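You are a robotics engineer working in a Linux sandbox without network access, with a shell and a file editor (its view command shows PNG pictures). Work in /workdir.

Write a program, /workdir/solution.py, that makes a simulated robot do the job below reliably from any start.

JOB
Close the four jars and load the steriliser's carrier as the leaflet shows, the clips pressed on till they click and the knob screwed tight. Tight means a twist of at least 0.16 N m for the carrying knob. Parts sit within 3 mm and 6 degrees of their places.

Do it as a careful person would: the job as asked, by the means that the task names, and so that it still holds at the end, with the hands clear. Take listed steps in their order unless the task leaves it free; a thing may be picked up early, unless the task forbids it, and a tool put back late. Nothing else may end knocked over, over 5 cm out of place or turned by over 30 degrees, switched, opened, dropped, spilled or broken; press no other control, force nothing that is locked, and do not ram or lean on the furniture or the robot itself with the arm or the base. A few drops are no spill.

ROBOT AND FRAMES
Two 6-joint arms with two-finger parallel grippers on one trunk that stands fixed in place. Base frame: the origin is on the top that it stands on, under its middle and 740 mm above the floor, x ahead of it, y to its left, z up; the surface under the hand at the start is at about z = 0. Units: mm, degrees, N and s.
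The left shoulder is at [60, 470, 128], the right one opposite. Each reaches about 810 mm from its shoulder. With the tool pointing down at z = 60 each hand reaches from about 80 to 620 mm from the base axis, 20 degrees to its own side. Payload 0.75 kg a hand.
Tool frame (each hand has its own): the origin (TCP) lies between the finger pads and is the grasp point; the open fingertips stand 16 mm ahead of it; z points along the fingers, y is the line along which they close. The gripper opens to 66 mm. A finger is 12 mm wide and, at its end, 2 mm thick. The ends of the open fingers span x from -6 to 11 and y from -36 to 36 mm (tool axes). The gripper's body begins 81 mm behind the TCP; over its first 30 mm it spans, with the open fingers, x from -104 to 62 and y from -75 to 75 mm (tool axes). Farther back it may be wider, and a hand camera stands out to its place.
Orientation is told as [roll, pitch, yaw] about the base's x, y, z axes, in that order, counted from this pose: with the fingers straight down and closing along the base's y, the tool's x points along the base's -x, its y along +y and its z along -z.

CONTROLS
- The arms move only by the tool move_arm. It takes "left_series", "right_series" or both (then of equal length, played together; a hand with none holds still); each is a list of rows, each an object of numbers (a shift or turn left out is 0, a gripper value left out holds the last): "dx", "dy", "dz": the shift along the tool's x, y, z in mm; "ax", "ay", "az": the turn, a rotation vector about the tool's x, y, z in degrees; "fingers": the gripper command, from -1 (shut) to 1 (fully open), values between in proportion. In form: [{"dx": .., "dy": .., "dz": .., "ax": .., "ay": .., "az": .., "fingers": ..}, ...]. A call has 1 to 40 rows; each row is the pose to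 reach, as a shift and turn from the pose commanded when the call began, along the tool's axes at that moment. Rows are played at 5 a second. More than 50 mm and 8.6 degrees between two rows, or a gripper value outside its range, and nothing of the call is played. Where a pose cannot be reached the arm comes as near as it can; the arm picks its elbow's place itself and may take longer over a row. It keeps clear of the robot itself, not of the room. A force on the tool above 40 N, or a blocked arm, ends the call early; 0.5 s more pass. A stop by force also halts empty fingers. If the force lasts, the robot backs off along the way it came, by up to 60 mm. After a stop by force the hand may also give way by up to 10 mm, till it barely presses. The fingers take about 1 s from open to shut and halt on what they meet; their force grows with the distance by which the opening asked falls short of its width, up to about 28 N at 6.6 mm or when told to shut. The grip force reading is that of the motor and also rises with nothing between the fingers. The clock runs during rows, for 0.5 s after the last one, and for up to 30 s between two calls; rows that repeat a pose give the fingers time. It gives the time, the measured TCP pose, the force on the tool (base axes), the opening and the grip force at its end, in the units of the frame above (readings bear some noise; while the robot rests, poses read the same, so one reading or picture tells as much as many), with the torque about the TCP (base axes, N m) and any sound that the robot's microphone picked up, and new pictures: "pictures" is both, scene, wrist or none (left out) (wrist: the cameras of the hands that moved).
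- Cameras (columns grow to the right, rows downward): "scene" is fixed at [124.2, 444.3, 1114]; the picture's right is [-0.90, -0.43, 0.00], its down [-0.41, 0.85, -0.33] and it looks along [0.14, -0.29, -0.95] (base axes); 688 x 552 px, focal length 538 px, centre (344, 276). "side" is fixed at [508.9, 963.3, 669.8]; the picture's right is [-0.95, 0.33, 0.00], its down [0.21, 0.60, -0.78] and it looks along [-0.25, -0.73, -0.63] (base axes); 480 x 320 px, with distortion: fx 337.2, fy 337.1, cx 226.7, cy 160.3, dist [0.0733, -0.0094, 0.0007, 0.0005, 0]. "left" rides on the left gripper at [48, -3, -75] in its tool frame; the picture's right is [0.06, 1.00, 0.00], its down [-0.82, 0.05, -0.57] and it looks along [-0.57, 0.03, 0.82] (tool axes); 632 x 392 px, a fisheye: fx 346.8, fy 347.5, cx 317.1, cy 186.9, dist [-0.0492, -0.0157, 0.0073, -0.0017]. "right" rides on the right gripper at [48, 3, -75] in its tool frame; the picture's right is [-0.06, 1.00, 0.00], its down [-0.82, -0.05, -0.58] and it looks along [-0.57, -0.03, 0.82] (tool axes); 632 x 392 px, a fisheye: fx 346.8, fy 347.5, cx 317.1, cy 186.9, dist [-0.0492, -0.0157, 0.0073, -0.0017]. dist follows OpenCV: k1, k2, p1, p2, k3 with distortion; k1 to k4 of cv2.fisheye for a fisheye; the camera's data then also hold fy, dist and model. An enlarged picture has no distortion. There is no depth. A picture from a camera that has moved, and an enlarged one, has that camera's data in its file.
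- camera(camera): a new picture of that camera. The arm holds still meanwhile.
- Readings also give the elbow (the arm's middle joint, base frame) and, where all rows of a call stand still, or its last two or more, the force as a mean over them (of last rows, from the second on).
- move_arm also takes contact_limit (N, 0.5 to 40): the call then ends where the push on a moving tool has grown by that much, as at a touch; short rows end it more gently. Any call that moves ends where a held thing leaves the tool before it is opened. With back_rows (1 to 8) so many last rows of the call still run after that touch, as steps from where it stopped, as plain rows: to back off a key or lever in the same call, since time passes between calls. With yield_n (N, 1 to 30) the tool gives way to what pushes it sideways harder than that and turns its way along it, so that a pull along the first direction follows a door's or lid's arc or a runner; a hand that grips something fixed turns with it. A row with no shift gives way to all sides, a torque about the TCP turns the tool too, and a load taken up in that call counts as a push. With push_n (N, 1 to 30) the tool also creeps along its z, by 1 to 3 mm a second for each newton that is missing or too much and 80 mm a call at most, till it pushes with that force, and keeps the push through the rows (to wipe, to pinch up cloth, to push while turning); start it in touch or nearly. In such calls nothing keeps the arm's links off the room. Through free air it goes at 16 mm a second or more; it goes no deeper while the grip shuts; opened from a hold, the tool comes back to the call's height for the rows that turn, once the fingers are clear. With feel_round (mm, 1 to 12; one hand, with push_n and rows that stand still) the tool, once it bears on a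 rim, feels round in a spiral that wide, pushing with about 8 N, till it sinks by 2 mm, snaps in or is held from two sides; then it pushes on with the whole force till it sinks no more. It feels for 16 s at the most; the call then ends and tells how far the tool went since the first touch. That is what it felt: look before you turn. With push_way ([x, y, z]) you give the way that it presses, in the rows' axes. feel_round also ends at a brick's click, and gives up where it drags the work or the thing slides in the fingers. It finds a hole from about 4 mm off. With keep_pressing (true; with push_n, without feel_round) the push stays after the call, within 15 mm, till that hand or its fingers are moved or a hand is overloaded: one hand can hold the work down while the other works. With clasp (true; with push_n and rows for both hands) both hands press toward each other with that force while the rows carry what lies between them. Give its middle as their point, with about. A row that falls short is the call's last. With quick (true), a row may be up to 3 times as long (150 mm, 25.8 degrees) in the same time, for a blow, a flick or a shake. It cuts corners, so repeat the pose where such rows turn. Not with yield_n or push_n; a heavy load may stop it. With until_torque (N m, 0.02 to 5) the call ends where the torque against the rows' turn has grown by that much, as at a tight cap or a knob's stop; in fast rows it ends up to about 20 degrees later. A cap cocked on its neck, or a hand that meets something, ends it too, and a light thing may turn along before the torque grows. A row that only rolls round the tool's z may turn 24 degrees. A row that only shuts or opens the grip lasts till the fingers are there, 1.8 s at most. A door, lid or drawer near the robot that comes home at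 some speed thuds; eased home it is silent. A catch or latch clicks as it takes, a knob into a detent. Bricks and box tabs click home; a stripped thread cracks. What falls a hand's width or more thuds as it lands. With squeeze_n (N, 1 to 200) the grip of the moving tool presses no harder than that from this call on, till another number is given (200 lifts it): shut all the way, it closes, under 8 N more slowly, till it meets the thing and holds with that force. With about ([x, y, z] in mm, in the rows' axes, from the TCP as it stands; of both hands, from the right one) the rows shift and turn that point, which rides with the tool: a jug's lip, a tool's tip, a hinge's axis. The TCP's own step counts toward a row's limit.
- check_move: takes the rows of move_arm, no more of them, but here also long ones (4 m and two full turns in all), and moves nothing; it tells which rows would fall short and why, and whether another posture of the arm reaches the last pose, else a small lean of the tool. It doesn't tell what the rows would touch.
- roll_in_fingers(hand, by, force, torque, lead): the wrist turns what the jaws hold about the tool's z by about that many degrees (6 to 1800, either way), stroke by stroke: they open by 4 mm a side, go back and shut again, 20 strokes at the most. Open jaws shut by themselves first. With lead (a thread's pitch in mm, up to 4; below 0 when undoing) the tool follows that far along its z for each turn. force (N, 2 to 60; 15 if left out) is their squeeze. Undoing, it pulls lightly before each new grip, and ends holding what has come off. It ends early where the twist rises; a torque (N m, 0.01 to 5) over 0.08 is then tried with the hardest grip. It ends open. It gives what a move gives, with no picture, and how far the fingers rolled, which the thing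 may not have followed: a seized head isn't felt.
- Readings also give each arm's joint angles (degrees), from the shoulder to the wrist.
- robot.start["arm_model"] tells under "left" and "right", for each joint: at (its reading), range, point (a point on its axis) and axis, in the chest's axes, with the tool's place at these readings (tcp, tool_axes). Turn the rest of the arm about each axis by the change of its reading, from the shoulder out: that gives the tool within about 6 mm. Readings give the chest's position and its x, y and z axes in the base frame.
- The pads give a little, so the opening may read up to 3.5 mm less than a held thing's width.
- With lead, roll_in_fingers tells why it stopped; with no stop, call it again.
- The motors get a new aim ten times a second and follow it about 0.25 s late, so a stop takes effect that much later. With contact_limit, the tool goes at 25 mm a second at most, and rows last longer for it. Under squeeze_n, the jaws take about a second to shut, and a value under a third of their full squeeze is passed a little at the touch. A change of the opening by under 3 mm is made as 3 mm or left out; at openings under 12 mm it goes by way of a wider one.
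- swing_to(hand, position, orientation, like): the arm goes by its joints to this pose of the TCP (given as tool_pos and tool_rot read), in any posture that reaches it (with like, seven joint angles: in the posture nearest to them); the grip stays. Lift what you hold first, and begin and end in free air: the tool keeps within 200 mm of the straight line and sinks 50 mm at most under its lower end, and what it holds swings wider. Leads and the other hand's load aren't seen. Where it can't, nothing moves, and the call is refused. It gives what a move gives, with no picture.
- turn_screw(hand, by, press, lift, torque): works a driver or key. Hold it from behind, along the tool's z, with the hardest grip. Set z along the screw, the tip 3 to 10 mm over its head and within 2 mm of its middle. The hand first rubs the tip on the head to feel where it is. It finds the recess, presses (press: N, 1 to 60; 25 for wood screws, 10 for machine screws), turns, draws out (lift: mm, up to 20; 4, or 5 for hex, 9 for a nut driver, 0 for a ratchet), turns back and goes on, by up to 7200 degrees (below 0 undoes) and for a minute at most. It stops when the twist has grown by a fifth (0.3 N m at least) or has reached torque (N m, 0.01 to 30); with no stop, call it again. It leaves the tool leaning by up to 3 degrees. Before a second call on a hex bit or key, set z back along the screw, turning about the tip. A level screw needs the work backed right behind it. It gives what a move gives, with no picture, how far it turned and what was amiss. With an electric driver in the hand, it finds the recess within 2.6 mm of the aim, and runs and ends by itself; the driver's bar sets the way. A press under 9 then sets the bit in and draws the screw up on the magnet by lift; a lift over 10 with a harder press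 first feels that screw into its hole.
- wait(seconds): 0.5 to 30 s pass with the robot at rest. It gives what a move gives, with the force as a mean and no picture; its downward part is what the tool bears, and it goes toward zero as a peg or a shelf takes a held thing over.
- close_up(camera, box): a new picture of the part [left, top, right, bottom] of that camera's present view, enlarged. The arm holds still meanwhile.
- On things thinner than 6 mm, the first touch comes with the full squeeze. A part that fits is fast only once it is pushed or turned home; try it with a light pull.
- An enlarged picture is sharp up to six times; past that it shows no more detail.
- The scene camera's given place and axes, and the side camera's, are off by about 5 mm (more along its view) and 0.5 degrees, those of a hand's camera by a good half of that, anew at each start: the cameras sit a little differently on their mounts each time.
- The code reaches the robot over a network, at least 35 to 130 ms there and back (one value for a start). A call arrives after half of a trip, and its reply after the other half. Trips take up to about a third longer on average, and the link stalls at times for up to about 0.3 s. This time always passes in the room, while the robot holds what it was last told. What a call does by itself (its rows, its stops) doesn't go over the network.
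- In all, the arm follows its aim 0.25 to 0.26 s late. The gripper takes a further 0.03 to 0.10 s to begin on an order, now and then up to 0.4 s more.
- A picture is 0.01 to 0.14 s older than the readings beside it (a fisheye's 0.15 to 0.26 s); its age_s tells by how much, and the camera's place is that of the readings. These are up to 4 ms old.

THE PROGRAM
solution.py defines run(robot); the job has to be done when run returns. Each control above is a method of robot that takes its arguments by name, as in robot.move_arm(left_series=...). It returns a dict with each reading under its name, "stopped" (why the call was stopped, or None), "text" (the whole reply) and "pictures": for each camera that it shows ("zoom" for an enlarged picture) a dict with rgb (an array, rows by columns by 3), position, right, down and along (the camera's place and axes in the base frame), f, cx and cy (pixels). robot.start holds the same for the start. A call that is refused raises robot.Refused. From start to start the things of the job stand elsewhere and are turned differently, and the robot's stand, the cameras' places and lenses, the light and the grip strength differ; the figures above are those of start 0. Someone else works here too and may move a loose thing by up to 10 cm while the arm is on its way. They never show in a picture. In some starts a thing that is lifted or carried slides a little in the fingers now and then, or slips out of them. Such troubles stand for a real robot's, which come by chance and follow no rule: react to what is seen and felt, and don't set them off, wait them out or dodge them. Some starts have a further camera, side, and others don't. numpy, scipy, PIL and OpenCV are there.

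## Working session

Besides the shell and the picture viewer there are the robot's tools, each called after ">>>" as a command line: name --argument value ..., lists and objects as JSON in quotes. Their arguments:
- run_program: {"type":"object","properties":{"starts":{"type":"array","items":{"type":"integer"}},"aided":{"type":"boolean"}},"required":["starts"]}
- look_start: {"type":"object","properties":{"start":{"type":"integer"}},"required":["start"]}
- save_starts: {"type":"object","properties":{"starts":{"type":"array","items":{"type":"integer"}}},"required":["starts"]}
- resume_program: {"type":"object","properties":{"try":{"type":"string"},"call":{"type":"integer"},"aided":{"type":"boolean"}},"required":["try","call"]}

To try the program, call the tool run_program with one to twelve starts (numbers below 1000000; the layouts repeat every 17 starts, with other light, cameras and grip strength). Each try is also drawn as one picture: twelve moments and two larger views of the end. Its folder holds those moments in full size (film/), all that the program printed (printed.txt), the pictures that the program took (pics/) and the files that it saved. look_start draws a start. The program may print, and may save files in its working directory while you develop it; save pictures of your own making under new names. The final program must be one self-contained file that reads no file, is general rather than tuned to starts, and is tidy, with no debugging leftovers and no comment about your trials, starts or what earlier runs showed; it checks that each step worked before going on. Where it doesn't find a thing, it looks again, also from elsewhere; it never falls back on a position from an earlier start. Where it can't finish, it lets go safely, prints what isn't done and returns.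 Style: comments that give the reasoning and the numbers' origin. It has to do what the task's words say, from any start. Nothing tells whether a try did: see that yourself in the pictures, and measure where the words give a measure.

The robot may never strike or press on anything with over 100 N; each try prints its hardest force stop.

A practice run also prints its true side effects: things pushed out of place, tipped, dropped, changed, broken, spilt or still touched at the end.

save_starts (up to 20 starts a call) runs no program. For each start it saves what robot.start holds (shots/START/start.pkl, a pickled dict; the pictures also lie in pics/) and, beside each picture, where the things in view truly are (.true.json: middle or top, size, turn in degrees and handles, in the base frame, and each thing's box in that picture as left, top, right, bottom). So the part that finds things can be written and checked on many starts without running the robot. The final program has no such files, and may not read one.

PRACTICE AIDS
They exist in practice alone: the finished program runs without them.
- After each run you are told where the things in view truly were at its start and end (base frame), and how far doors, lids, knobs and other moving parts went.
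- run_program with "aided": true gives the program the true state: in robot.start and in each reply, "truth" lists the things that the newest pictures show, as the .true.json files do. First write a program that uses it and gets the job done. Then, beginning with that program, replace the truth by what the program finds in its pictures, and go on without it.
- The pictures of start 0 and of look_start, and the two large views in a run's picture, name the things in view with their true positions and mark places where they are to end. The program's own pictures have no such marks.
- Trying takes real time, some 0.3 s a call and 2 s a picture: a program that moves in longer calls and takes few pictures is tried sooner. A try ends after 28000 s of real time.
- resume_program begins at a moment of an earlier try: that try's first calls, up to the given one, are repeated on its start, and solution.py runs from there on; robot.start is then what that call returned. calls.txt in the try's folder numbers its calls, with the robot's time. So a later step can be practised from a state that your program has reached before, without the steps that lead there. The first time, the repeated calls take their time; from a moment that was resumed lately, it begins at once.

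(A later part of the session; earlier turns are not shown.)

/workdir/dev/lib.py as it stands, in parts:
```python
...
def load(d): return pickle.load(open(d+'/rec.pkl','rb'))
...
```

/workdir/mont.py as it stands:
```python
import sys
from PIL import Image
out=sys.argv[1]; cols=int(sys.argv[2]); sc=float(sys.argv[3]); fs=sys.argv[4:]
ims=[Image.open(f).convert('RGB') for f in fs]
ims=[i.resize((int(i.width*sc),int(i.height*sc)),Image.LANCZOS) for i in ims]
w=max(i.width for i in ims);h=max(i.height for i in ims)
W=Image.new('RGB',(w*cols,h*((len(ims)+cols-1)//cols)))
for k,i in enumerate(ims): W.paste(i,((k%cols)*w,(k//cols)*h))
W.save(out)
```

```bash
cd /workdir && ls runs/037_start223/v0148* && python3 mont.py /tmp/a.png 2 0.7 $(ls runs/037_start223/v0148* | head -2) && grep -n -A2 "EXAMINE" runs/037_start223/out.txt | head -8 | cut -c1-200; cat src/e_edges.py | sed -n 1,230p
```

```text
runs/037_start223/v0148_003.jpg
runs/037_start223/v0148_004.jpg
runs/037_start223/v0148_005.jpg
runs/037_start223/v0148_006.jpg
114:[148] EXAMINE clip [673.62 -21.32   7.  ] {0} [] score 0.54 [664.5  -14.7    5.91  51.13 -95.99 -92.39] 92.45987796973347
115-[148]    truth spring clip [669.0, -30.0, 7.0] -124.0 90 [0.0, 14.0]
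116:[148] EXAMINE clip [673.62 -21.32   7.  ] {0} [14, 30] score 0.54 [664.5  -14.7    5.91  51.13 -95.99 -92.39] 92.45987796973347
117-[148]    truth spring clip [669.0, -30.0, 7.0] -124.0 90 [0.0, 14.0]
118-[154] SURPRISE [ 0.07  0.75 -1.76  0.13  1.12 -0.43] [-25.01  46.51  36.72 -28.78  70.56 -71.61]
119:[160] EXAMINE clip [673.44  70.35   7.  ] {0, 130, 104, 78, 52, 26} [] score 0.21 [ 652.35   47.1    35.2   -56.15 -170.23   -0.03] 179.24961283149892
120-[160]    truth spring clip [669.0, -30.0, 7.0] -124.0 90 [0.0, 14.0]
121:[160] EXAMINE clip [673.44  70.35   7.  ] {0, 130, 104, 78, 52, 26} [14, 30] score 0.34 [ 671.51   47.73   72.02  -37.69 -149.41    6.38] 153.79406750863504
# ---------------------------------------------------------------------------------------------
# Finding a shape's pose by its edges
# ---------------------------------------------------------------------------------------------
# A shape is a table of samples along its edges. A row holds the point, the edge's direction, the
# normals of the two faces that meet there, and how much the sample counts when none, one or both
# of these faces look at the camera.
POINT, ALONG, FACE_A, FACE_B, COUNTS = (slice(i, i + 3) for i in range(0, 15, 3))
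SHARP, SOFT, OUTLINE, HOLLOW, GLASS, UNSEEN = (
    (0, 1, 1), (0, 1, 0.4), (0, 1, 0), (0, 0, 0.5), (0.4, 1, 0.7), (0, 0, 0))


def edge(start, end, face_a, face_b, counts, step=2.5):
    start, end = np.array(start, float), np.array(end, float)
    parts = max(1, round(length(end - start) / step))
    return np.array([[*(start + (end - start) * (i + 0.5) / parts), *unit(end - start), *face_a, *face_b, *counts]
                     for i in range(parts)])


def moved(pose, edges):
    """The samples carried by a pose, or a copy of them for each pose of a stack."""
    vectors = edges[:, :12].reshape(-1, 3) @ np.swapaxes(pose[..., :3, :3], -1, -2)
    vectors[..., ::4, :] += pose[..., None, :3, 3]
    vectors = vectors.reshape(-1, 12)
    return np.hstack([vectors, np.tile(edges[:, COUNTS], (len(vectors) // len(edges), 1))])


def lathe(*profile, step=2.5):
    """A round body; its profile of (radius, height, counts) runs up the outside and down the inside."""
    corners = np.array([[radius, 0, height] for radius, height, _ in profile], float)
    faces = unit(np.cross([0, 1, 0], np.diff(corners, axis=0)))
    edges = []
    for corner, (_, _, counts), below, above in zip(corners[1:], profile[1:], faces, faces[1:]):
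        if any(counts):
            angles = np.linspace(0, 360, max(16, round(2 * np.pi * corner[0] / step)), endpoint=False)
            edges.append(moved(turn("z", angles), np.array([[*corner, 0, 1, 0, *below, *above, *counts]])))
    # A smooth side has an edge only where it turns away from the camera.
    for start, end, face, (_, _, counts) in zip(corners, corners[1:], faces, profile[1:]):
        if face[0] > 0.7 and length(end - start) > 3 and any(counts):
            halves = apply(turn("z", [-5, 5]), [face])[:, 0]
            edges.append(moved(turn("z", np.arange(0, 360, 10)), edge(start, end, *halves, OUTLINE, step)))
    return np.vstack(edges)


def prism(corners, low, high, counts=SHARP, step=2.5):
    """A polygon, given anticlockwise, drawn out from one height to another."""
    corners = np.array(corners, float)
    ahead = np.roll(corners, -1, 0)
    faces = unit(np.cross(np.pad(ahead - corners, [(0, 0), (0, 1)]), [0, 0, 1]))
    edges = []
    for a, b, face, before in zip(corners, ahead, faces, np.roll(faces, 1, 0)):
        edges += [edge([*a, z], [*b, z], face, [0, 0, up], counts, step) for z, up in ((low, -1), (high, 1))]
        bend = np.cross(before, face)[2]
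        edges.append(edge([*a, low], [*a, high], before, face,
                          counts if bend > 0.5 else OUTLINE if bend > 0 else HOLLOW if bend < -0.5 else UNSEEN, step))
    return np.vstack(edges)


def cuboid(left, right, front, back, low, high, counts=SHARP, step=2.5):
    return prism([(left, front), (right, front), (right, back), (left, back)], low, high, counts, step)


def unobstructed(points, eye, pillars):
    """Which points the eye sees past these upright cylinders (x, y, radius, top)."""
    free = np.ones(len(points), bool)
    sight = eye - points
    for x, y, radius, top in pillars:
        offset = [x, y] - points[:, :2]
        below_top = np.clip((top - points[:, 2]) / np.maximum(sight[:, 2], 1e-6), 0, 1)
        nearest = np.clip(np.sum(offset * sight[:, :2], 1) / (length(sight[:, :2]) ** 2 + 1e-6), 0, below_top)
        free &= (below_top == 0) | (length(offset - nearest[:, None] * sight[:, :2]) > radius)
    return free


class Shape:
    """The edges of a thing. With a tone, a measure of its colour, only rises of that tone count."""

    def __init__(self, *edges, tone=None):
        self.edges = np.vstack(edges)
        self.tone = tone

    def outline(self, view, pose, pillars=()):
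        """The samples that face the camera, how much each counts, and which of them nothing hides."""
        sight = apply(inverse(pose), [view.eye]) - self.edges[:, POINT]
        facing = sum(np.sum(sight * self.edges[:, face], 1) > 0 for face in (FACE_A, FACE_B))
        counts = np.choose(facing, self.edges[:, COUNTS].T)
        edges, counts = self.edges[counts > 0], counts[counts > 0]
        points = apply(pose, edges[:, POINT])
        return edges, counts, view.shows(view.pixels(points)) & unobstructed(points, view.eye, pillars)

    def image(self, view):
        return view.layer(self.tone, lambda: cv2.GaussianBlur(
            view.colours if self.tone is None else self.tone(view.colours).astype(np.float32), (0, 0), 0.6))


def project(view, poses, edges):
    """Each sample's pixel, and the direction in the picture that leads out across its edge."""
    pixels, ahead, outward = (view.pixels(apply(poses, edges[:, POINT] + 0.1 * way))
                              for way in (0, edges[:, ALONG], edges[:, FACE_A] + edges[:, FACE_B]))
    across = unit(ahead - pixels)[..., ::-1] * [1, -1]
    return pixels, across * np.copysign(1, np.sum(across * (outward - pixels), -1))[..., None]


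def nearest_edges(image, pixels, across, width):
    """How far across each sample the likeliest edge lies (pixels), and how steep it is."""
    steps = np.arange(-round(5 * width) - 3, round(5 * width) + 4) / 2
    aside = np.array([-1.5, 0, 1.5])[:, None, None, None] * (across[:, None, ::-1] * [1, -1])
    places = (pixels[:, None] + steps[:, None] * across[:, None] + aside).astype(np.float32)
    strips = [cv2.remap(image, strip, None, cv2.INTER_CUBIC, borderMode=cv2.BORDER_REPLICATE) for strip in places]
    profile = sum(strips) / 3
    slope, lengthwise = profile[:, :-2] - profile[:, 2:], (strips[2] - strips[0])[:, 1:-1] / 3
    slope, lengthwise = ((length(slope), length(lengthwise)) if image.ndim == 3
                         else (np.maximum(slope, 0), np.abs(lengthwise)))
    slope = np.sqrt(np.maximum(slope ** 2 - (2 * lengthwise) ** 2, 0))     # drops edges over 27 degrees askew
    before, here, after = slope[:, :-2], slope[:, 1:-1], slope[:, 2:]
    peaks = np.sqrt(here) * ((here > before) & (here >= after)) * np.exp(-0.5 * (steps[2:-2] / width) ** 2)
    best = np.arange(len(pixels)), peaks.argmax(1)
    between_steps = 0.25 * (before - after)[best] / np.minimum((before + after - 2 * here)[best], -1e-6)
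    return steps[2:-2][best[1]] + np.clip(between_steps, -0.25, 0.25), here[best] * (peaks[best] > 0)


class Fit:
    """The pose, close to a first guess, at which a shape's edges lie on those in the views.

    doubt holds the guess's six standard deviations, or, in columns, the ways in which it may be
    wrong. score is the share of the samples in sight that lie on an edge; seen is the share of all
    samples that are in sight; weight is the inverse covariance that the pictures alone give;
    change is how far the edges lie from those of the guess, in pixels.
    """

    FAINT, CLEAR = 1.2, 6.0     # steepness (grey levels per pixel) of picture noise and of a sure edge
    SCATTER = 0.1               # pixels; what is left of the errors when all samples are averaged

    def __init__(self, shape, views, guess, doubt, start=None, widths=(3, 2, 1.4, 1, 1), pillars=()):
        modes = np.diag(doubt) if np.ndim(doubt) == 1 else doubt
        self.pose = guess if start is None else start
        amounts = np.linalg.lstsq(modes, gap(self.pose, guess), rcond=None)[0]
        for width in widths:
            slopes, misses, steep, counts, total = map(np.concatenate, zip(
                *(self.compare(shape, view, width, pillars) for view in views)))
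            sure = np.clip((steep - self.FAINT) / (self.CLEAR - self.FAINT), 0, 1) ** 0.5
            step = np.zeros(len(amounts))
            for _ in range(4):
                left = misses - slopes @ modes @ step
                weights = counts * sure / (1 + (2 * left / width) ** 2) / (total.mean() * (width * self.SCATTER) ** 2)
                self.weight = slopes.T * weights @ slopes
                step = np.linalg.solve(modes.T @ self.weight @ modes + np.eye(len(step)),
                                       modes.T @ (slopes.T @ (weights * misses)) - amounts)
            amounts += step
            self.pose = nudge(guess, modes @ amounts)
        self.score = np.sum(counts * sure * np.exp(-0.5 * (left / widths[-1]) ** 2)) / max(counts.sum(), 1e-6)
        self.seen = counts.sum() / total.sum()
        self.change = np.sqrt(np.sum(weights * (slopes @ modes @ amounts) ** 2) / max(weights.sum(), 1e-9))

    def compare(self, shape, view, width, pillars):
        edges, counts, free = shape.outline(view, self.pose, pillars)
        pixels, across = project(view, self.pose, edges)
        nudged = view.pixels(apply(nudge(self.pose, 0.01 * np.eye(6)), edges[:, POINT]))
        slopes = np.sum((nudged - pixels) * across, -1).T / 0.01
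        misses, steep = nearest_edges(shape.image(view), np.clip(pixels, -9, 9999), across, width)
        return slopes, misses, steep, counts * free, [counts.sum()]


def edge_field(image, hidden, blur):
    """At each pixel, the edges nearby as a vector; colour edges have no sign, so their angle is doubled."""
    image = cv2.GaussianBlur(image, (0, 0), max(0.5, blur / 3))
    right, down = (cv2.Sobel(image, cv2.CV_32F, *order, scale=max(1, blur / 2) / 8) for order in ((1, 0), (0, 1)))
    if image.ndim == 3:
        dot = functools.partial(np.einsum, "ijk,ijk->ij")
        field = np.dstack([dot(right, right) - dot(down, down), 2 * dot(right, down)])
        field /= length(field)[..., None] + (0.6 * Fit.CLEAR) ** 2
    else:
        field = -np.dstack([right, down])
        field /= length(field)[..., None] + Fit.CLEAR
    return cv2.GaussianBlur(field * ~hidden[..., None], (0, 0), blur)


def scan(shape, view, guesses, shifts, step, keep, pillars):
    """Try each guess at each shift, which lie step mm apart, and give the best few poses."""
    blur = max(1.0, round(1.1 * step * view.scale(guesses[0])) / 2)
    image, origins = shape.image(view), np.array(guesses)[:, :3, 3]
    reach = length(shape.edges[:, POINT]).max() + length(shifts).max() + 4 * step
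    bounds = view.pixels(grid(*np.linspace(origins.min(0) - reach, origins.max(0) + reach, 3).T))
    low, high = np.clip(bounds.min(0), 0, view.size - 8).astype(int), np.clip(bounds.max(0), 0, view.size).astype(int) + 8
    window = np.s_[low[1]:high[1], low[0]:high[0]]
    field = edge_field(image[window], view.hidden[window], blur)
    scores = []
    for guess in guesses:
        edges, counts, _ = shape.outline(view, guess)
        few = np.random.default_rng(0).permutation(len(edges))[:220]
        points = apply(guess, edges[few, POINT])
        counts = counts[few] * unobstructed(points, view.eye, pillars) / counts[few].sum()
        right, down = project(view, guess, edges[few])[1].T
        expected = [right * right - down * down, 2 * right * down] if image.ndim == 3 else [right, down]
        places = (view.pixels(points + shifts[:, None]) - low).astype(np.float32)
        found = cv2.remap(field, places, None, cv2.INTER_LINEAR)
        scores.append(found.reshape(len(shifts), -1) @ (np.transpose(expected) * counts[:, None]).ravel())
    poses = (shift(*shifts.T) @ np.array(guesses)[:, None]).reshape(-1, 4, 4)
    order = np.argsort(-np.ravel(scores))[:400]
    marks = apply(poses[order], shape.edges[::len(shape.edges) // 12, POINT])
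    best = []
    for i in range(len(order)):
        if len(best) < keep and all(length(marks[i] - marks[j]).max() > 2.1 * step for j in best):
            best.append(i)
    return poses[order[best]]


def locate(shape, view, guesses, doubt, spread, step, plane=np.eye(3), keep=3, pillars=(), centred=False):
    """The best fit within spread mm of the guesses, along the first two columns of plane.

    The doubt is counted from the first guess if centred, else from each pose that the scan finds.
    """
    span = np.arange(-round(spread / step), round(spread / step) + 1) * step
    scale = view.scale(guesses[0])
    last = max(1.0, 0.3 * scale)    # the shapes are true to about 0.3 mm
    widths = [*np.geomspace(max(0.8 * step * scale, 2 * last), last, 5), last]
    fits = [Fit(shape, [view], guesses[0] if centred else start, doubt, start, widths, pillars)
            for start in scan(shape, view, guesses, grid(span, span, [0]) @ plane.T, step, keep, pillars)]
    return max(fits, key=lambda fit: fit.score)


def about(point, pose, doubt):
    """The ways in which a pose may be wrong, if it turns about this point and not its origin."""
    return gap(shift(*point) @ to_pose(0.01 * np.diag(doubt)) @ shift(*-np.asarray(point)) @ pose, pose).T / 0.01
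```

View /tmp/a.png

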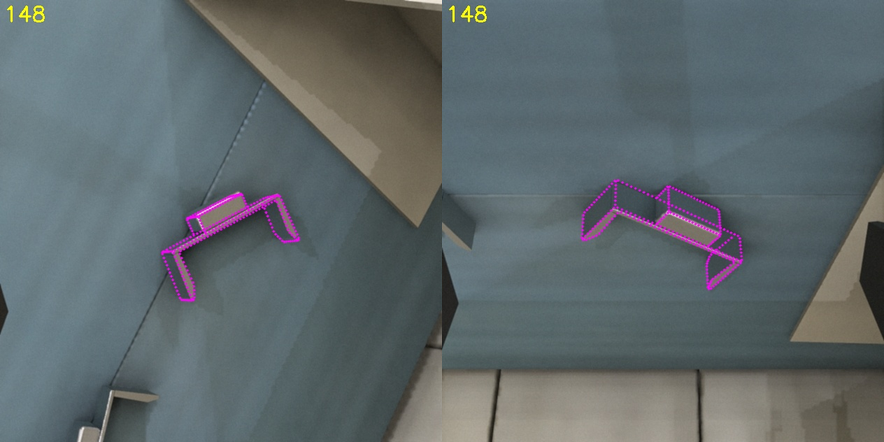

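```bash
cd /workdir && python3 - <<'E'
import glob,re,collections,numpy as np
ex=collections.defaultdict(list);me=collections.defaultdict(list);ih=collections.defaultdict(list)
for f in sorted(glob.glob('runs/03[2-7]_*/out.txt')):
    last=None
    for l in open(f):
        m=re.match(r'\[(\d+)\] EXAMINE (\w+(?: jar)?) .* score ([\d.]+)',l)
        if m:
            k='jar' if 'jar' in m[2] else m[2]
            if last==(m[1],k): ex[k].pop()
            ex[k].append(float(m[3]));last=(m[1],k)
        m=re.match(r'\[(\d+)\] measure (\w+(?: jar)?) .* score ([\d.]+) seen ([\d.]+)',l)
        if m and float(m[4])>0.1: me['jar' if 'jar' in m[2] else m[2]].append(float(m[3]))
        m=re.match(r'\[(\d+)\] in hand (\w+(?: jar)?) .* score ([\d.]+) ([\d.]+) seen ([\d.]+)',l)
        if m: ih['jar' if 'jar' in m[2] else m[2]].append(max(float(m[3]),float(m[4])))
for n,d in (('examine',ex),('measure',me),('in hand',ih)):
    print(n)
    for k,v in d.items(): print('  ',k.ljust(12),np.histogram(v,np.arange(0,1.01,0.05))[0])
E
```

```text
examine
   jar          [0 0 1 1 1 0 0 0 0 3 1 2 1 0 0 0 0 0 0 0]
   clip         [ 1  0  2  1  8 47 21  9  3  0  2  2  7  5  1  0  0  0  0  0]
   seal         [0 0 0 1 0 0 0 0 0 0 0 0 0 2 0 0 0 0 5 1]
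   lid          [0 0 0 0 0 0 0 0 0 0 0 0 0 0 0 0 0 0 1 0]
   thermometer  [0 0 0 0 0 2 2 3 0 0 1 0 0 0 0 0 0 0 0 0]
measure
   knob         [ 0  0  0  0  0  0  0  0  0  0  0  0  0  0  1  4 20 21 29  0]
   carrier      [ 0  0  0  0  0  0  0  0  0  0  0  0  1  2  3 14 42 45 26  1]
   thermometer  [ 0  0  0  0  0  0  1  1  0  0  0  0  0  1  0  0  1 12 23  6]
   jar          [ 0  2  3 13 17  2  3  2  2  5  4  5  9 39 54 65 95 55 56 36]
   seal         [  4  11   7   4   2   5  11   2   1   3   7  13   7  22  20  25  64  11
  84 439]
   lid          [  0   0   0   0   0   0   0   0   0   0   0   0   0   0   1   0   1  12
 120  88]
   clip         [  1   0   2   3   1   0   0   2   1   2   1   2  14 112 110 118  51   2
   1   0]
in hand
   knob         [ 0  0  0  0  0  0  0  0  0  0  0  1  0  1  0  5 32  5  0  0]
   thermometer  [ 0  0  0  0  0  0  0  0  0  0  0  1  0  0  3  2 13  4  3  2]
   jar          [ 0  0  0  0  0  0  2  1  3  2  2  8  9 28 40 36 22 28 33 14]
   seal         [  0   0   0   0   0   0   0   1   0   2   0   0   1   1   0   0   2   1
  12 203]
   lid          [  0   0   0   0   0   0   0   0   0   0   0   0   0   0   0   1   1  11
 113  19]
   clip         [ 0  0  0  0  0  0  2  0  0  1  2  8  7 23 34 92 98 25  5  0]
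```

```bash
cd /workdir && grep -E "TROUBLE|plan|EXAMINE|BRING|PLACED" runs/037_start223/out.txt | cut -c1-200 | sed -n '30,200p' | grep -v "score 0.[0-3]" | head -60
```

```text
[395] EXAMINE clip [ 374.79 -291.92    7.  ] {0, 14} [] score 0.63 [ 387.15 -303.16    8.36   26.27  106.82  116.39] 85.15779506335048
[395] EXAMINE clip [ 374.79 -291.92    7.  ] {0, 14} [14, 30] score 0.63 [ 387.15 -303.16    8.36   26.27  106.82  116.39] 85.15779506335048
[436] plan [('left', 0, 0, [346.0, 7.0])] 1.13
[471] PLACED mirabelle jar [ 0.92 -2.03  0.38] 0.7845695352934285 2.2561699794283037 t 1380.3
[471] plan [('left', 4, 20, [439.0, 9.0])] 1.31
[506] PLACED cherry jar [-0.02  0.61  0.54] -0.8856487326006262 0.16203722401274365 t 1427.2
[506] plan [('left', 5, 30, [348.0, -87.0])] 1.63
[544] PLACED damson jar [1.19 1.11 0.27] -0.07614044717900015 0.25611852410192165 t 1478.9
[544] plan [('right', 0, 0, [441.0, -84.0])] 1.07
[586] PLACED bean jar [1.61 2.62 1.71] -1.869633907577878 2.8357729256272477 t 1540.9
[586] plan [('right', 0, 0, [349.0, -88.0])] 1.29
[631] PLACED seal [-0.64  0.64  0.92] -0.09993186534089205 0.45577069745316956 t 1600.8
[631] plan [('right', 0, 0, [444.0, -86.0])] 1.15
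[687] PLACED seal [-1.36 -0.08  1.25] -0.05570239225386331 0.6383004332123513 t 1686.0
[687] plan [('right', 0, 0, [343.0, 6.0])] 1.47
[745] PLACED seal [0.73 1.48 1.14] -0.2216393996628483 0.4663053527626955 t 1772.8
[745] plan [('right', 81, 15, [440.0, 9.0])] 2.6
[823] PLACED seal [-1.24 -1.52  0.91] -0.11592608116285419 0.7506581157929438 t 1913.6
[823] plan [('right', 4, 20, [443.0, -85.0])] 1.38
[857] PLACED lid [-0.54  0.04  1.23] 0.5128275593480964 0.14287720952131397 t 1960.8
[857] plan [('left', 2, 10, [345.0, 6.0])] 1.13
[874] TROUBLE the left arm was stopped: stopped in row 3 (left hand): the held thing left the tool; the commanded pose is now the measured one ['  File "solution.py", line 2107, in lift', '    ~~~~~~^
[876] TROUBLE the lid is not where it was ['  File "solution.py", line 2552, in recover', '    ~~~~~~~~~~~~~~~~~^^', '    raise Lost(load.thing)']
[886] EXAMINE lid [525.66 284.27   8.5 ] {0} [] score 0.92 [526.62 285.05  -0.42  -0.09   0.25   3.05] 0.26883853810041325
[886] plan [('left', 1, 10, [345.0, 6.0])] 1.16
[917] PLACED lid [0.47 0.34 0.56] 0.07124617346400441 0.04995333698472788 t 2046.9
[917] plan [('left', 4, 20, [440.0, 8.0])] 1.32
[949] PLACED lid [-0.23 -0.5   0.8 ] -1.174368422696297 0.31540007248736257 t 2094.9
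[949] plan [('left', 5, 30, [348.0, -87.0])] 1.59
[981] PLACED lid [0.23 0.17 0.45] -0.5254076612369261 0.10335076469928449 t 2142.4
[981] plan [('right', 4, 45, [110.0, -160.0]), ('left', 12, 30, [440.0, 7.0])] 4.08
[1013] plan [('left', 12, 30, [440.0, 7.0])] 1.57
[1056] TROUBLE the clip sits askew ['  File "solution.py", line 2368, in fill', '    ~~~~~~~~~~~~~~~^^^^^^^^^^^^^^^^^^^^^^^^', '    raise Trouble("the clip sits askew")']
[1056] plan [('left', 11, 30, [440.0, 6.0])] 1.6
[1087] TROUBLE the cherry jar is not where it was ['  File "solution.py", line 2035, in look_at', '           ~~~~~~~~~~~~^^^^^^^^^^^^^^^^^^^^^^^^^^^^^', '    raise Lost(thing)']
[1101] plan [('right', 12, 30, [440.0, 6.0])] 1.92
[1150] TROUBLE the clip is not where it was ['  File "solution.py", line 2035, in look_at', '           ~~~~~~~~~~~~^^^^^^^^^^^^^^^^^^^^^^^^^^^^^', '    raise Lost(thing)']
[1170] EXAMINE clip [672.56 -23.2    6.99] {0} [] score 0.56 [664.45 -14.93   6.17  50.95 -95.95 -92.46] 92.34825459090054
[1170] EXAMINE clip [672.56 -23.2    6.99] {0} [14, 30] score 0.56 [664.45 -14.93   6.17  50.95 -95.95 -92.46] 92.34825459090054
[1187] EXAMINE clip [437.06  15.04 110.19] {0, 90, 104, 26, 93} [] score 0.41 [426.61   5.79 117.56  -0.71   2.29  94.8 ] 2.1354621686839232
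[1187] EXAMINE clip [437.06  15.04 110.19] {0, 90, 104, 26, 93} [14, 30] score 0.41 [426.61   5.79 117.56  -0.71   2.29  94.8 ] 2.1354621686839232
[1270] EXAMINE clip [ 378.69 -292.75    7.  ] {0, 14} [] score 0.65 [ 386.76 -303.5     7.96   26.8   109.46  114.42] 87.52609471286085
[1270] EXAMINE clip [ 378.69 -292.75    7.  ] {0, 14} [14, 30] score 0.65 [ 386.76 -303.5     7.96   26.8   109.46  114.42] 87.52609471286085
[1321] EXAMINE clip [288.8   10.51  16.9 ] {0, 26} [14, 30] score 0.41 [319.65  33.48  36.12 -21.22  25.76  32.98] 32.89758710065052
[1383] EXAMINE clip [ 398.94 -301.     16.9 ] {0, 14} [] score 0.63 [ 389.11 -305.66   -0.59   28.34  110.58  113.19] 88.87305227722756
[1383] EXAMINE clip [ 398.94 -301.     16.9 ] {0, 14} [14, 30] score 0.63 [ 389.11 -305.66   -0.59   28.34  110.58  113.19] 88.87305227722756
[1383] TROUBLE the clip cannot be brought to its place from where it seems to be ['                      ~~~~^^^^^^^^^^^^^^^^^^^^^^^^^^^^^^^^^^^^^^^^^^^^^^^^^^^^^^^^', '                           ^^^^
[1398] EXAMINE clip [ 383.3  -315.66   -0.81] {0, 14} [] score 0.70 [ 387.69 -303.34    7.3    28.35  111.34  111.37] 90.00555859175314
[1398] EXAMINE clip [ 383.3  -315.66   -0.81] {0, 14} [14, 30] score 0.70 [ 387.69 -303.34    7.3    28.35  111.34  111.37] 90.00555859175314
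[1422] EXAMINE clip [672.74 -21.58   7.01] {0} [] score 0.53 [661.68 -14.69   7.97  49.67 -95.48 -92.27] 91.66767059031788
[1422] EXAMINE clip [672.74 -21.58   7.01] {0} [14, 30] score 0.53 [661.1  -14.87   8.57  49.55 -99.53 -91.19] 94.60267747266252
```

```bash
cd /workdir && awk -F'[][]' '$2>=1013 && $2<=1152' runs/037_start223/out.txt | grep -v settle | cut -c1-230
```

```text
[1013] plan [('left', 12, 30, [440.0, 7.0])] 1.57
[1022] measure clip moved [ 6.34 -3.6  -2.53 -0.51 -0.3  -0.28] score 0.64 seen 1.00
[1027] measure clip moved [ 0.09  2.15 -0.37  0.35  0.34  0.8 ] score 0.72 seen 0.91
[1028]   in 8 [ 0.87  0.51 -0.16]
[1029]   in 0 [-0.9  -0.38 -0.38]
[1030] gripped 13.2 27.7 skew 0
[1031]   lift [ 0.42  0.19 -0.16]
[1033] in hand clip [ 0.15 -0.55  0.02  0.12 -0.26 -1.01] score 0.68 0.56 seen 0.47 open 13.2 slide [ 1.65  0.31 -0.27 -0.24  0.15 -0.42] 
[1037] measure seal moved [-0.79 -0.4  -0.66  0.39 -0.39 -0.35] score 0.82 seen 0.66
[1040] in hand clip [-0.06  0.31  0.01 -0.1  -0.28  0.53] score 0.68 0.61 seen 0.47 open 13.2 slide [ 1.63  0.57 -0.28 -0.34 -0.12  0.11] 
[1047]   down 17.1 [-1.48 -0.68 17.04] [1.5, -0.3, 3.2] None None
[1048]   down 7.8 [-1.16 -1.17  8.13] [0.8, -0.8, 3.4] None None
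[1049]   down -1.5 [-1.1  -1.54 -0.17] [0.7, -0.5, 3.8] None None
[1054] measure clip moved [ 0.13 -0.34  0.14  0.09  0.06  0.75] score 0.74 seen 1.00
[1054] LET GO clip [ 2.33 -1.9  -0.68] 0.3989233684515483 0.2628296421539103
[1054]    truth spring clip [669.0, -30.0, 7.0] -124.0 90 [0.0, 14.0]
[1056] measure seal moved [ 0.4   0.14 -0.33  0.35 -0.41 -0.36] score 0.69 seen 0.98
[1056] CLIP [ 1.84 -2.   -0.68] 0.3989233684515483 0.2628296421539103
[1056] TROUBLE the clip sits askew ['  File "solution.py", line 2368, in fill', '    ~~~~~~~~~~~~~~~^^^^^^^^^^^^^^^^^^^^^^^^', '    raise Trouble("the clip sits askew")']
[1056] plan [('left', 11, 30, [440.0, 6.0])] 1.6
[1061] measure clip moved [-0.81  2.52  1.85  1.26  0.97 -0.76] score 0.80 seen 1.00
[1066] measure clip moved [ 0.   -0.25 -0.68  0.15 -0.16 -0.24] score 0.78 seen 1.00
[1067]   in 8 [ 0.07 -0.74  1.43]
[1068]   in 0 [ 1.43 -0.62  1.45]
[1071] gripped 12.9 28.1 skew 0
[1072]   lift [ 0.74  1.11 -5.91]
[1073]   lift [-0.81 -0.68 -5.54]
[1074]   lift [ 0.21  0.86 -5.18]
[1075]   lift [ 1.46 -0.1   0.26]
[1077] in hand clip [-0.39 -0.9   1.54 -1.4   0.27 -1.27] score 0.66 0.74 seen 0.64 open 12.9 slide [-1.05 -0.27  0.78 -1.47 -0.07 -1.21] WIDE !
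[1080] measure seal moved [-1.68 -2.07  0.06 -0.03 -0.   -0.27] score 0.04 seen 0.82
[1082] measure seal moved [-10.23   6.07  -0.    -0.01   0.01   2.98] score 0.10 seen 0.73
[1085] measure cherry jar moved [-1.89 -2.69 -0.21  0.03 -0.02  0.26] score 0.24 seen 0.72
[1087] measure cherry jar moved [ 8.21 -3.13 -0.03  0.02 -0.04 -0.32] score 0.22 seen 0.79
[1087] TROUBLE the cherry jar is not where it was ['  File "solution.py", line 2035, in look_at', '           ~~~~~~~~~~~~^^^^^^^^^^^^^^^^^^^^^^^^^^^^^', '    raise Lost(thing)']
[1101] carrier now [ 0.25 -0.03  0.    0.    0.    0.01] 0.7317093468042745
[1101] plan [('right', 12, 30, [440.0, 6.0])] 1.92
[1107] measure clip moved [ 2.48  3.23 -1.16  0.39 -0.39  0.36] score 0.69 seen 1.00
[1114] measure clip moved [-0.36 -0.26 -0.12 -0.4   0.34  0.29] score 0.73 seen 0.89
[1115]   in 8 [-1.07  1.36  1.6 ]
[1116]   in 0 [ 0.95 -0.41 -0.21]
[1117] gripped 13.2 27.7 skew 0
[1118]   lift [-1.43 -1.55 -5.16]
[1119]   lift [-0.17  0.06 -3.58]
[1121] in hand clip [-0.16 -0.65 -0.39 -0.01  0.2  -1.8 ] score 0.65 0.62 seen 0.48 open 13.2 slide [-0.24  0.42 -0.94  0.17  0.28 -1.34] 
[1124] measure seal moved [-1.06  1.2   0.11  0.01 -0.01  0.92] score 0.06 seen 0.55
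[1126] measure seal moved [10.39 -3.44  0.07  0.08 -0.04 -0.09] score 0.14 seen 0.62
[1129] measure cherry jar moved [-0.74  2.09  0.25 -0.04 -0.01 -0.08] score 0.16 seen 0.62
[1131] measure cherry jar moved [-9.02  8.04  0.38  0.22  0.11 -0.6 ] score 0.42 seen 0.44
[1132] SURPRISE [-0.24  0.46 -1.8   0.07  0.72  0.46] [ 45.27  36.48  55.48  21.13  69.04 -48.  ]
[1134] in hand clip [-0.02  0.05 -0.13  0.02  0.11 -0.04] score 0.65 0.57 seen 0.48 open 13.2 slide [-0.28  0.47 -1.07  0.19  0.39 -1.38] 
[1141]   down 17.1 [ 0.02  0.08 17.33] [2.1, 1.1, 0.3] None None
[1142]   down 7.8 [ 3.55  0.39 13.97] [8.7, 6.8, 10.1] None None
[1143]   down -1.5 [ 5.87  0.42 13.54] [3.6, 1.3, 13.4] None None
[1148] measure clip moved [ 2.65 -5.17  0.51 -0.16 -0.07  2.68] score 0.38 seen 0.99
[1150] measure clip moved [-10.99 -15.22  -0.72   0.17  -0.75  -0.12] score 0.37 seen 0.89
[1150] TROUBLE the clip is not where it was ['  File "solution.py", line 2035, in look_at', '           ~~~~~~~~~~~~^^^^^^^^^^^^^^^^^^^^^^^^^^^^^', '    raise Lost(thing)']
```

```bash
cd /workdir && cd runs/037_start223 && python3 ../../mont.py /tmp/a.png 4 0.55 $(ls v1056* v1080* v1082* v1085* v1124* v1131* v1148* v1150*) 
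```

```text
(no output)
```

View /tmp/a.png

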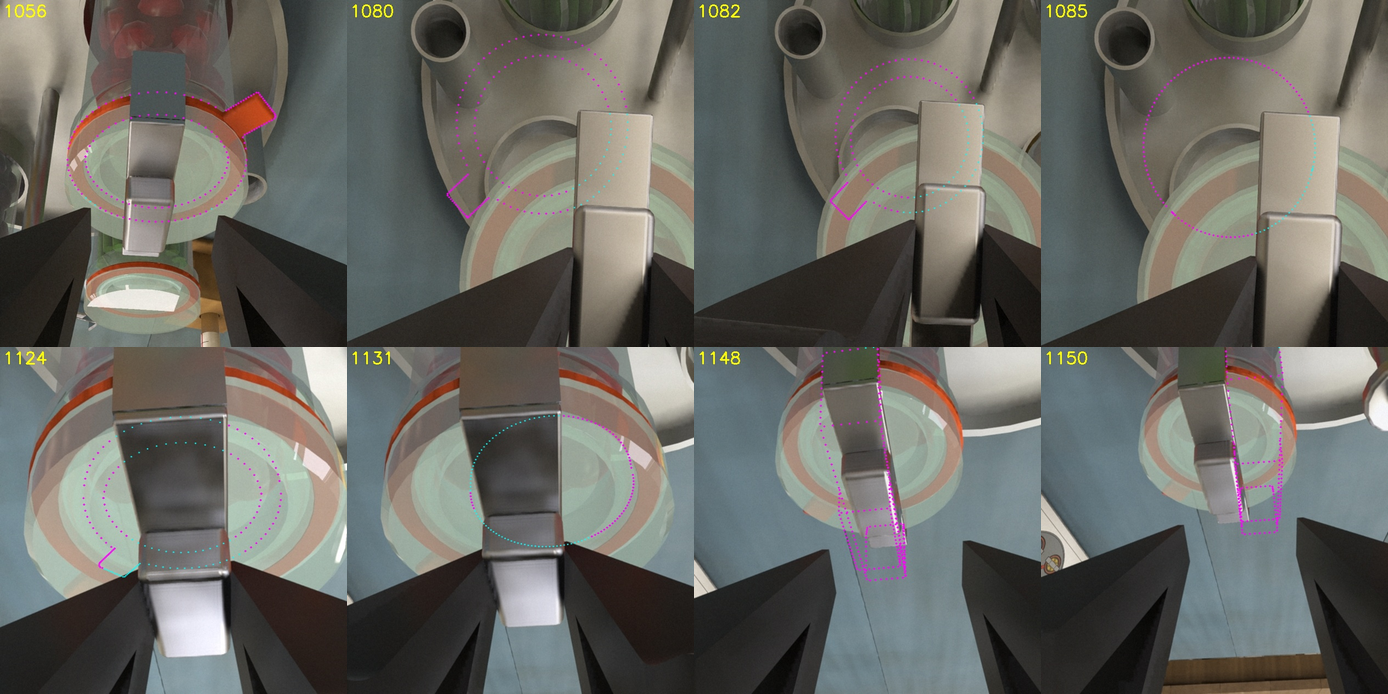

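```bash
cd /workdir && python3 - <<'E'
exec(open('dev/lib.py').read())
s,calls,SV=load('runs/037_start223')
for i in range(1040,1078):
    n,k,r=calls[i]
    if isinstance(r,dict) and 'left_tool_pos' in r: print(i+1,n,r['t'],r['left_tool_pos'],r['left_wrist_force'],r['left_grip_width'],r.get('heard'),r.get('stopped'))
import collections
c=collections.Counter()
for d in glob.glob('runs/03[3-7]_*'):
    try: s,calls,SV=load(d)
    except Exception: continue
    for n,k,r in calls:
        if isinstance(r,dict) and r.get('heard'): c[r['heard']]+=1
print(c)
E
```

```text
1041 swing_to 2251.9 [443.0, -2.9, 164.8] [2.0, -1.7, -4.6] 13.2 None None
1042 swing_to 2252.7 [440.5, -3.9, 152.1] [0.5, -0.4, 3.0] 13.2 None None
1043 swing_to 2253.6 [441.9, -2.7, 163.1] [3.0, -3.5, -4.9] 13.2 None None
1044 swing_to 2254.5 [440.8, -3.1, 151.6] [0.6, -0.5, 2.7] 13.2 None None
1045 swing_to 2255.4 [441.2, -2.6, 162.7] [4.1, -4.3, -3.2] 13.2 None None
1046 swing_to 2256.2 [440.1, -3.2, 151.6] [0.7, -0.5, 3.5] 13.2 None None
1047 swing_to 2257.1 [438.6, -4.1, 142.0] [1.5, -0.3, 3.2] 13.2 None None
1048 swing_to 2257.9 [439.0, -4.6, 133.1] [0.8, -0.8, 3.4] 13.2 None None
1049 swing_to 2258.8 [439.1, -4.9, 124.8] [0.7, -0.5, 3.8] 13.2 None None
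1050 move_arm 2260.6 [439.3, -4.8, 124.7] [-0.4, 1.2, -0.5] 27.2 None None
1051 move_arm 2263.3 [437.5, 9.1, 150.0] [9.6, -10.2, -1.5] 27.2 None None
1052 move_arm 2264.7 [438.1, 33.3, 155.7] [11.7, -9.4, 1.7] 27.2 None None
1053 wait 2265.8 [438.0, 33.3, 155.9] [11.4, -10.3, 1.3] 27.2 None None
1055 wait 2267.2 [437.9, 33.4, 156.1] [10.7, -9.1, 1.6] 27.2 None None
1057 move_arm 2270.2 [437.6, 33.5, 156.5] [8.9, -8.2, 1.2] 27.2 None None
1058 move_arm 2274.3 [437.6, 23.4, 167.4] [2.4, 0.0, 2.0] 27.2 None None
1059 move_arm 2277.9 [437.9, 17.0, 146.4] [0.8, -0.8, 3.2] 27.2 None None
1060 wait 2279.1 [437.8, 17.0, 146.0] [1.0, 0.4, 2.9] 27.2 None None
1062 move_arm 2280.4 [438.1, 17.5, 146.8] [-9.3, 7.8, -1.4] 27.2 None None
1063 swing_to 2281.2 [438.0, 18.6, 147.1] [13.2, -11.8, 1.2] 27.2 None None
1064 swing_to 2282.1 [438.8, 15.0, 142.5] [-8.6, 9.3, -1.4] 27.2 None None
1065 wait 2283.2 [438.8, 14.7, 142.5] [-8.0, 9.0, -0.8] 27.2 None None
1067 swing_to 2284.3 [439.1, 7.2, 131.5] [-7.3, 6.0, -0.6] 27.2 None None
1068 swing_to 2285.2 [440.4, 3.5, 124.5] [-3.8, 3.3, 2.9] 27.2 None None
1069 swing_to 2286.1 [438.6, 7.4, 128.8] [12.0, -11.4, 0.4] 27.2 None None
1070 swing_to 2286.9 [439.6, 3.6, 124.0] [-5.5, 6.1, 1.1] 27.2 None None
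1071 move_arm 2288.6 [440.0, 3.2, 122.7] [-9.0, 8.5, 0.1] 12.9 None None
1072 move_arm 2290.6 [440.6, 4.2, 150.3] [2.1, -1.6, -6.9] 12.9 snap None
1073 move_arm 2291.8 [439.1, 2.5, 150.6] [12.7, -11.6, -2.3] 12.9 None None
1074 move_arm 2292.8 [440.1, 4.0, 151.0] [2.0, -2.7, -7.5] 12.9 None None
1075 move_arm 2293.8 [441.2, 3.1, 156.4] [6.8, -6.0, -4.0] 12.9 None None
1076 wait 2295.0 [441.2, 3.0, 156.8] [6.3, -6.0, -3.4] 12.9 None None
1078 move_arm 2298.0 [416.3, 56.8, 197.6] [12.1, -10.9, -0.4] 12.9 None None
Counter({'snap': 64, 'thud': 3, 'crash, thud, thud, thud': 1})
```

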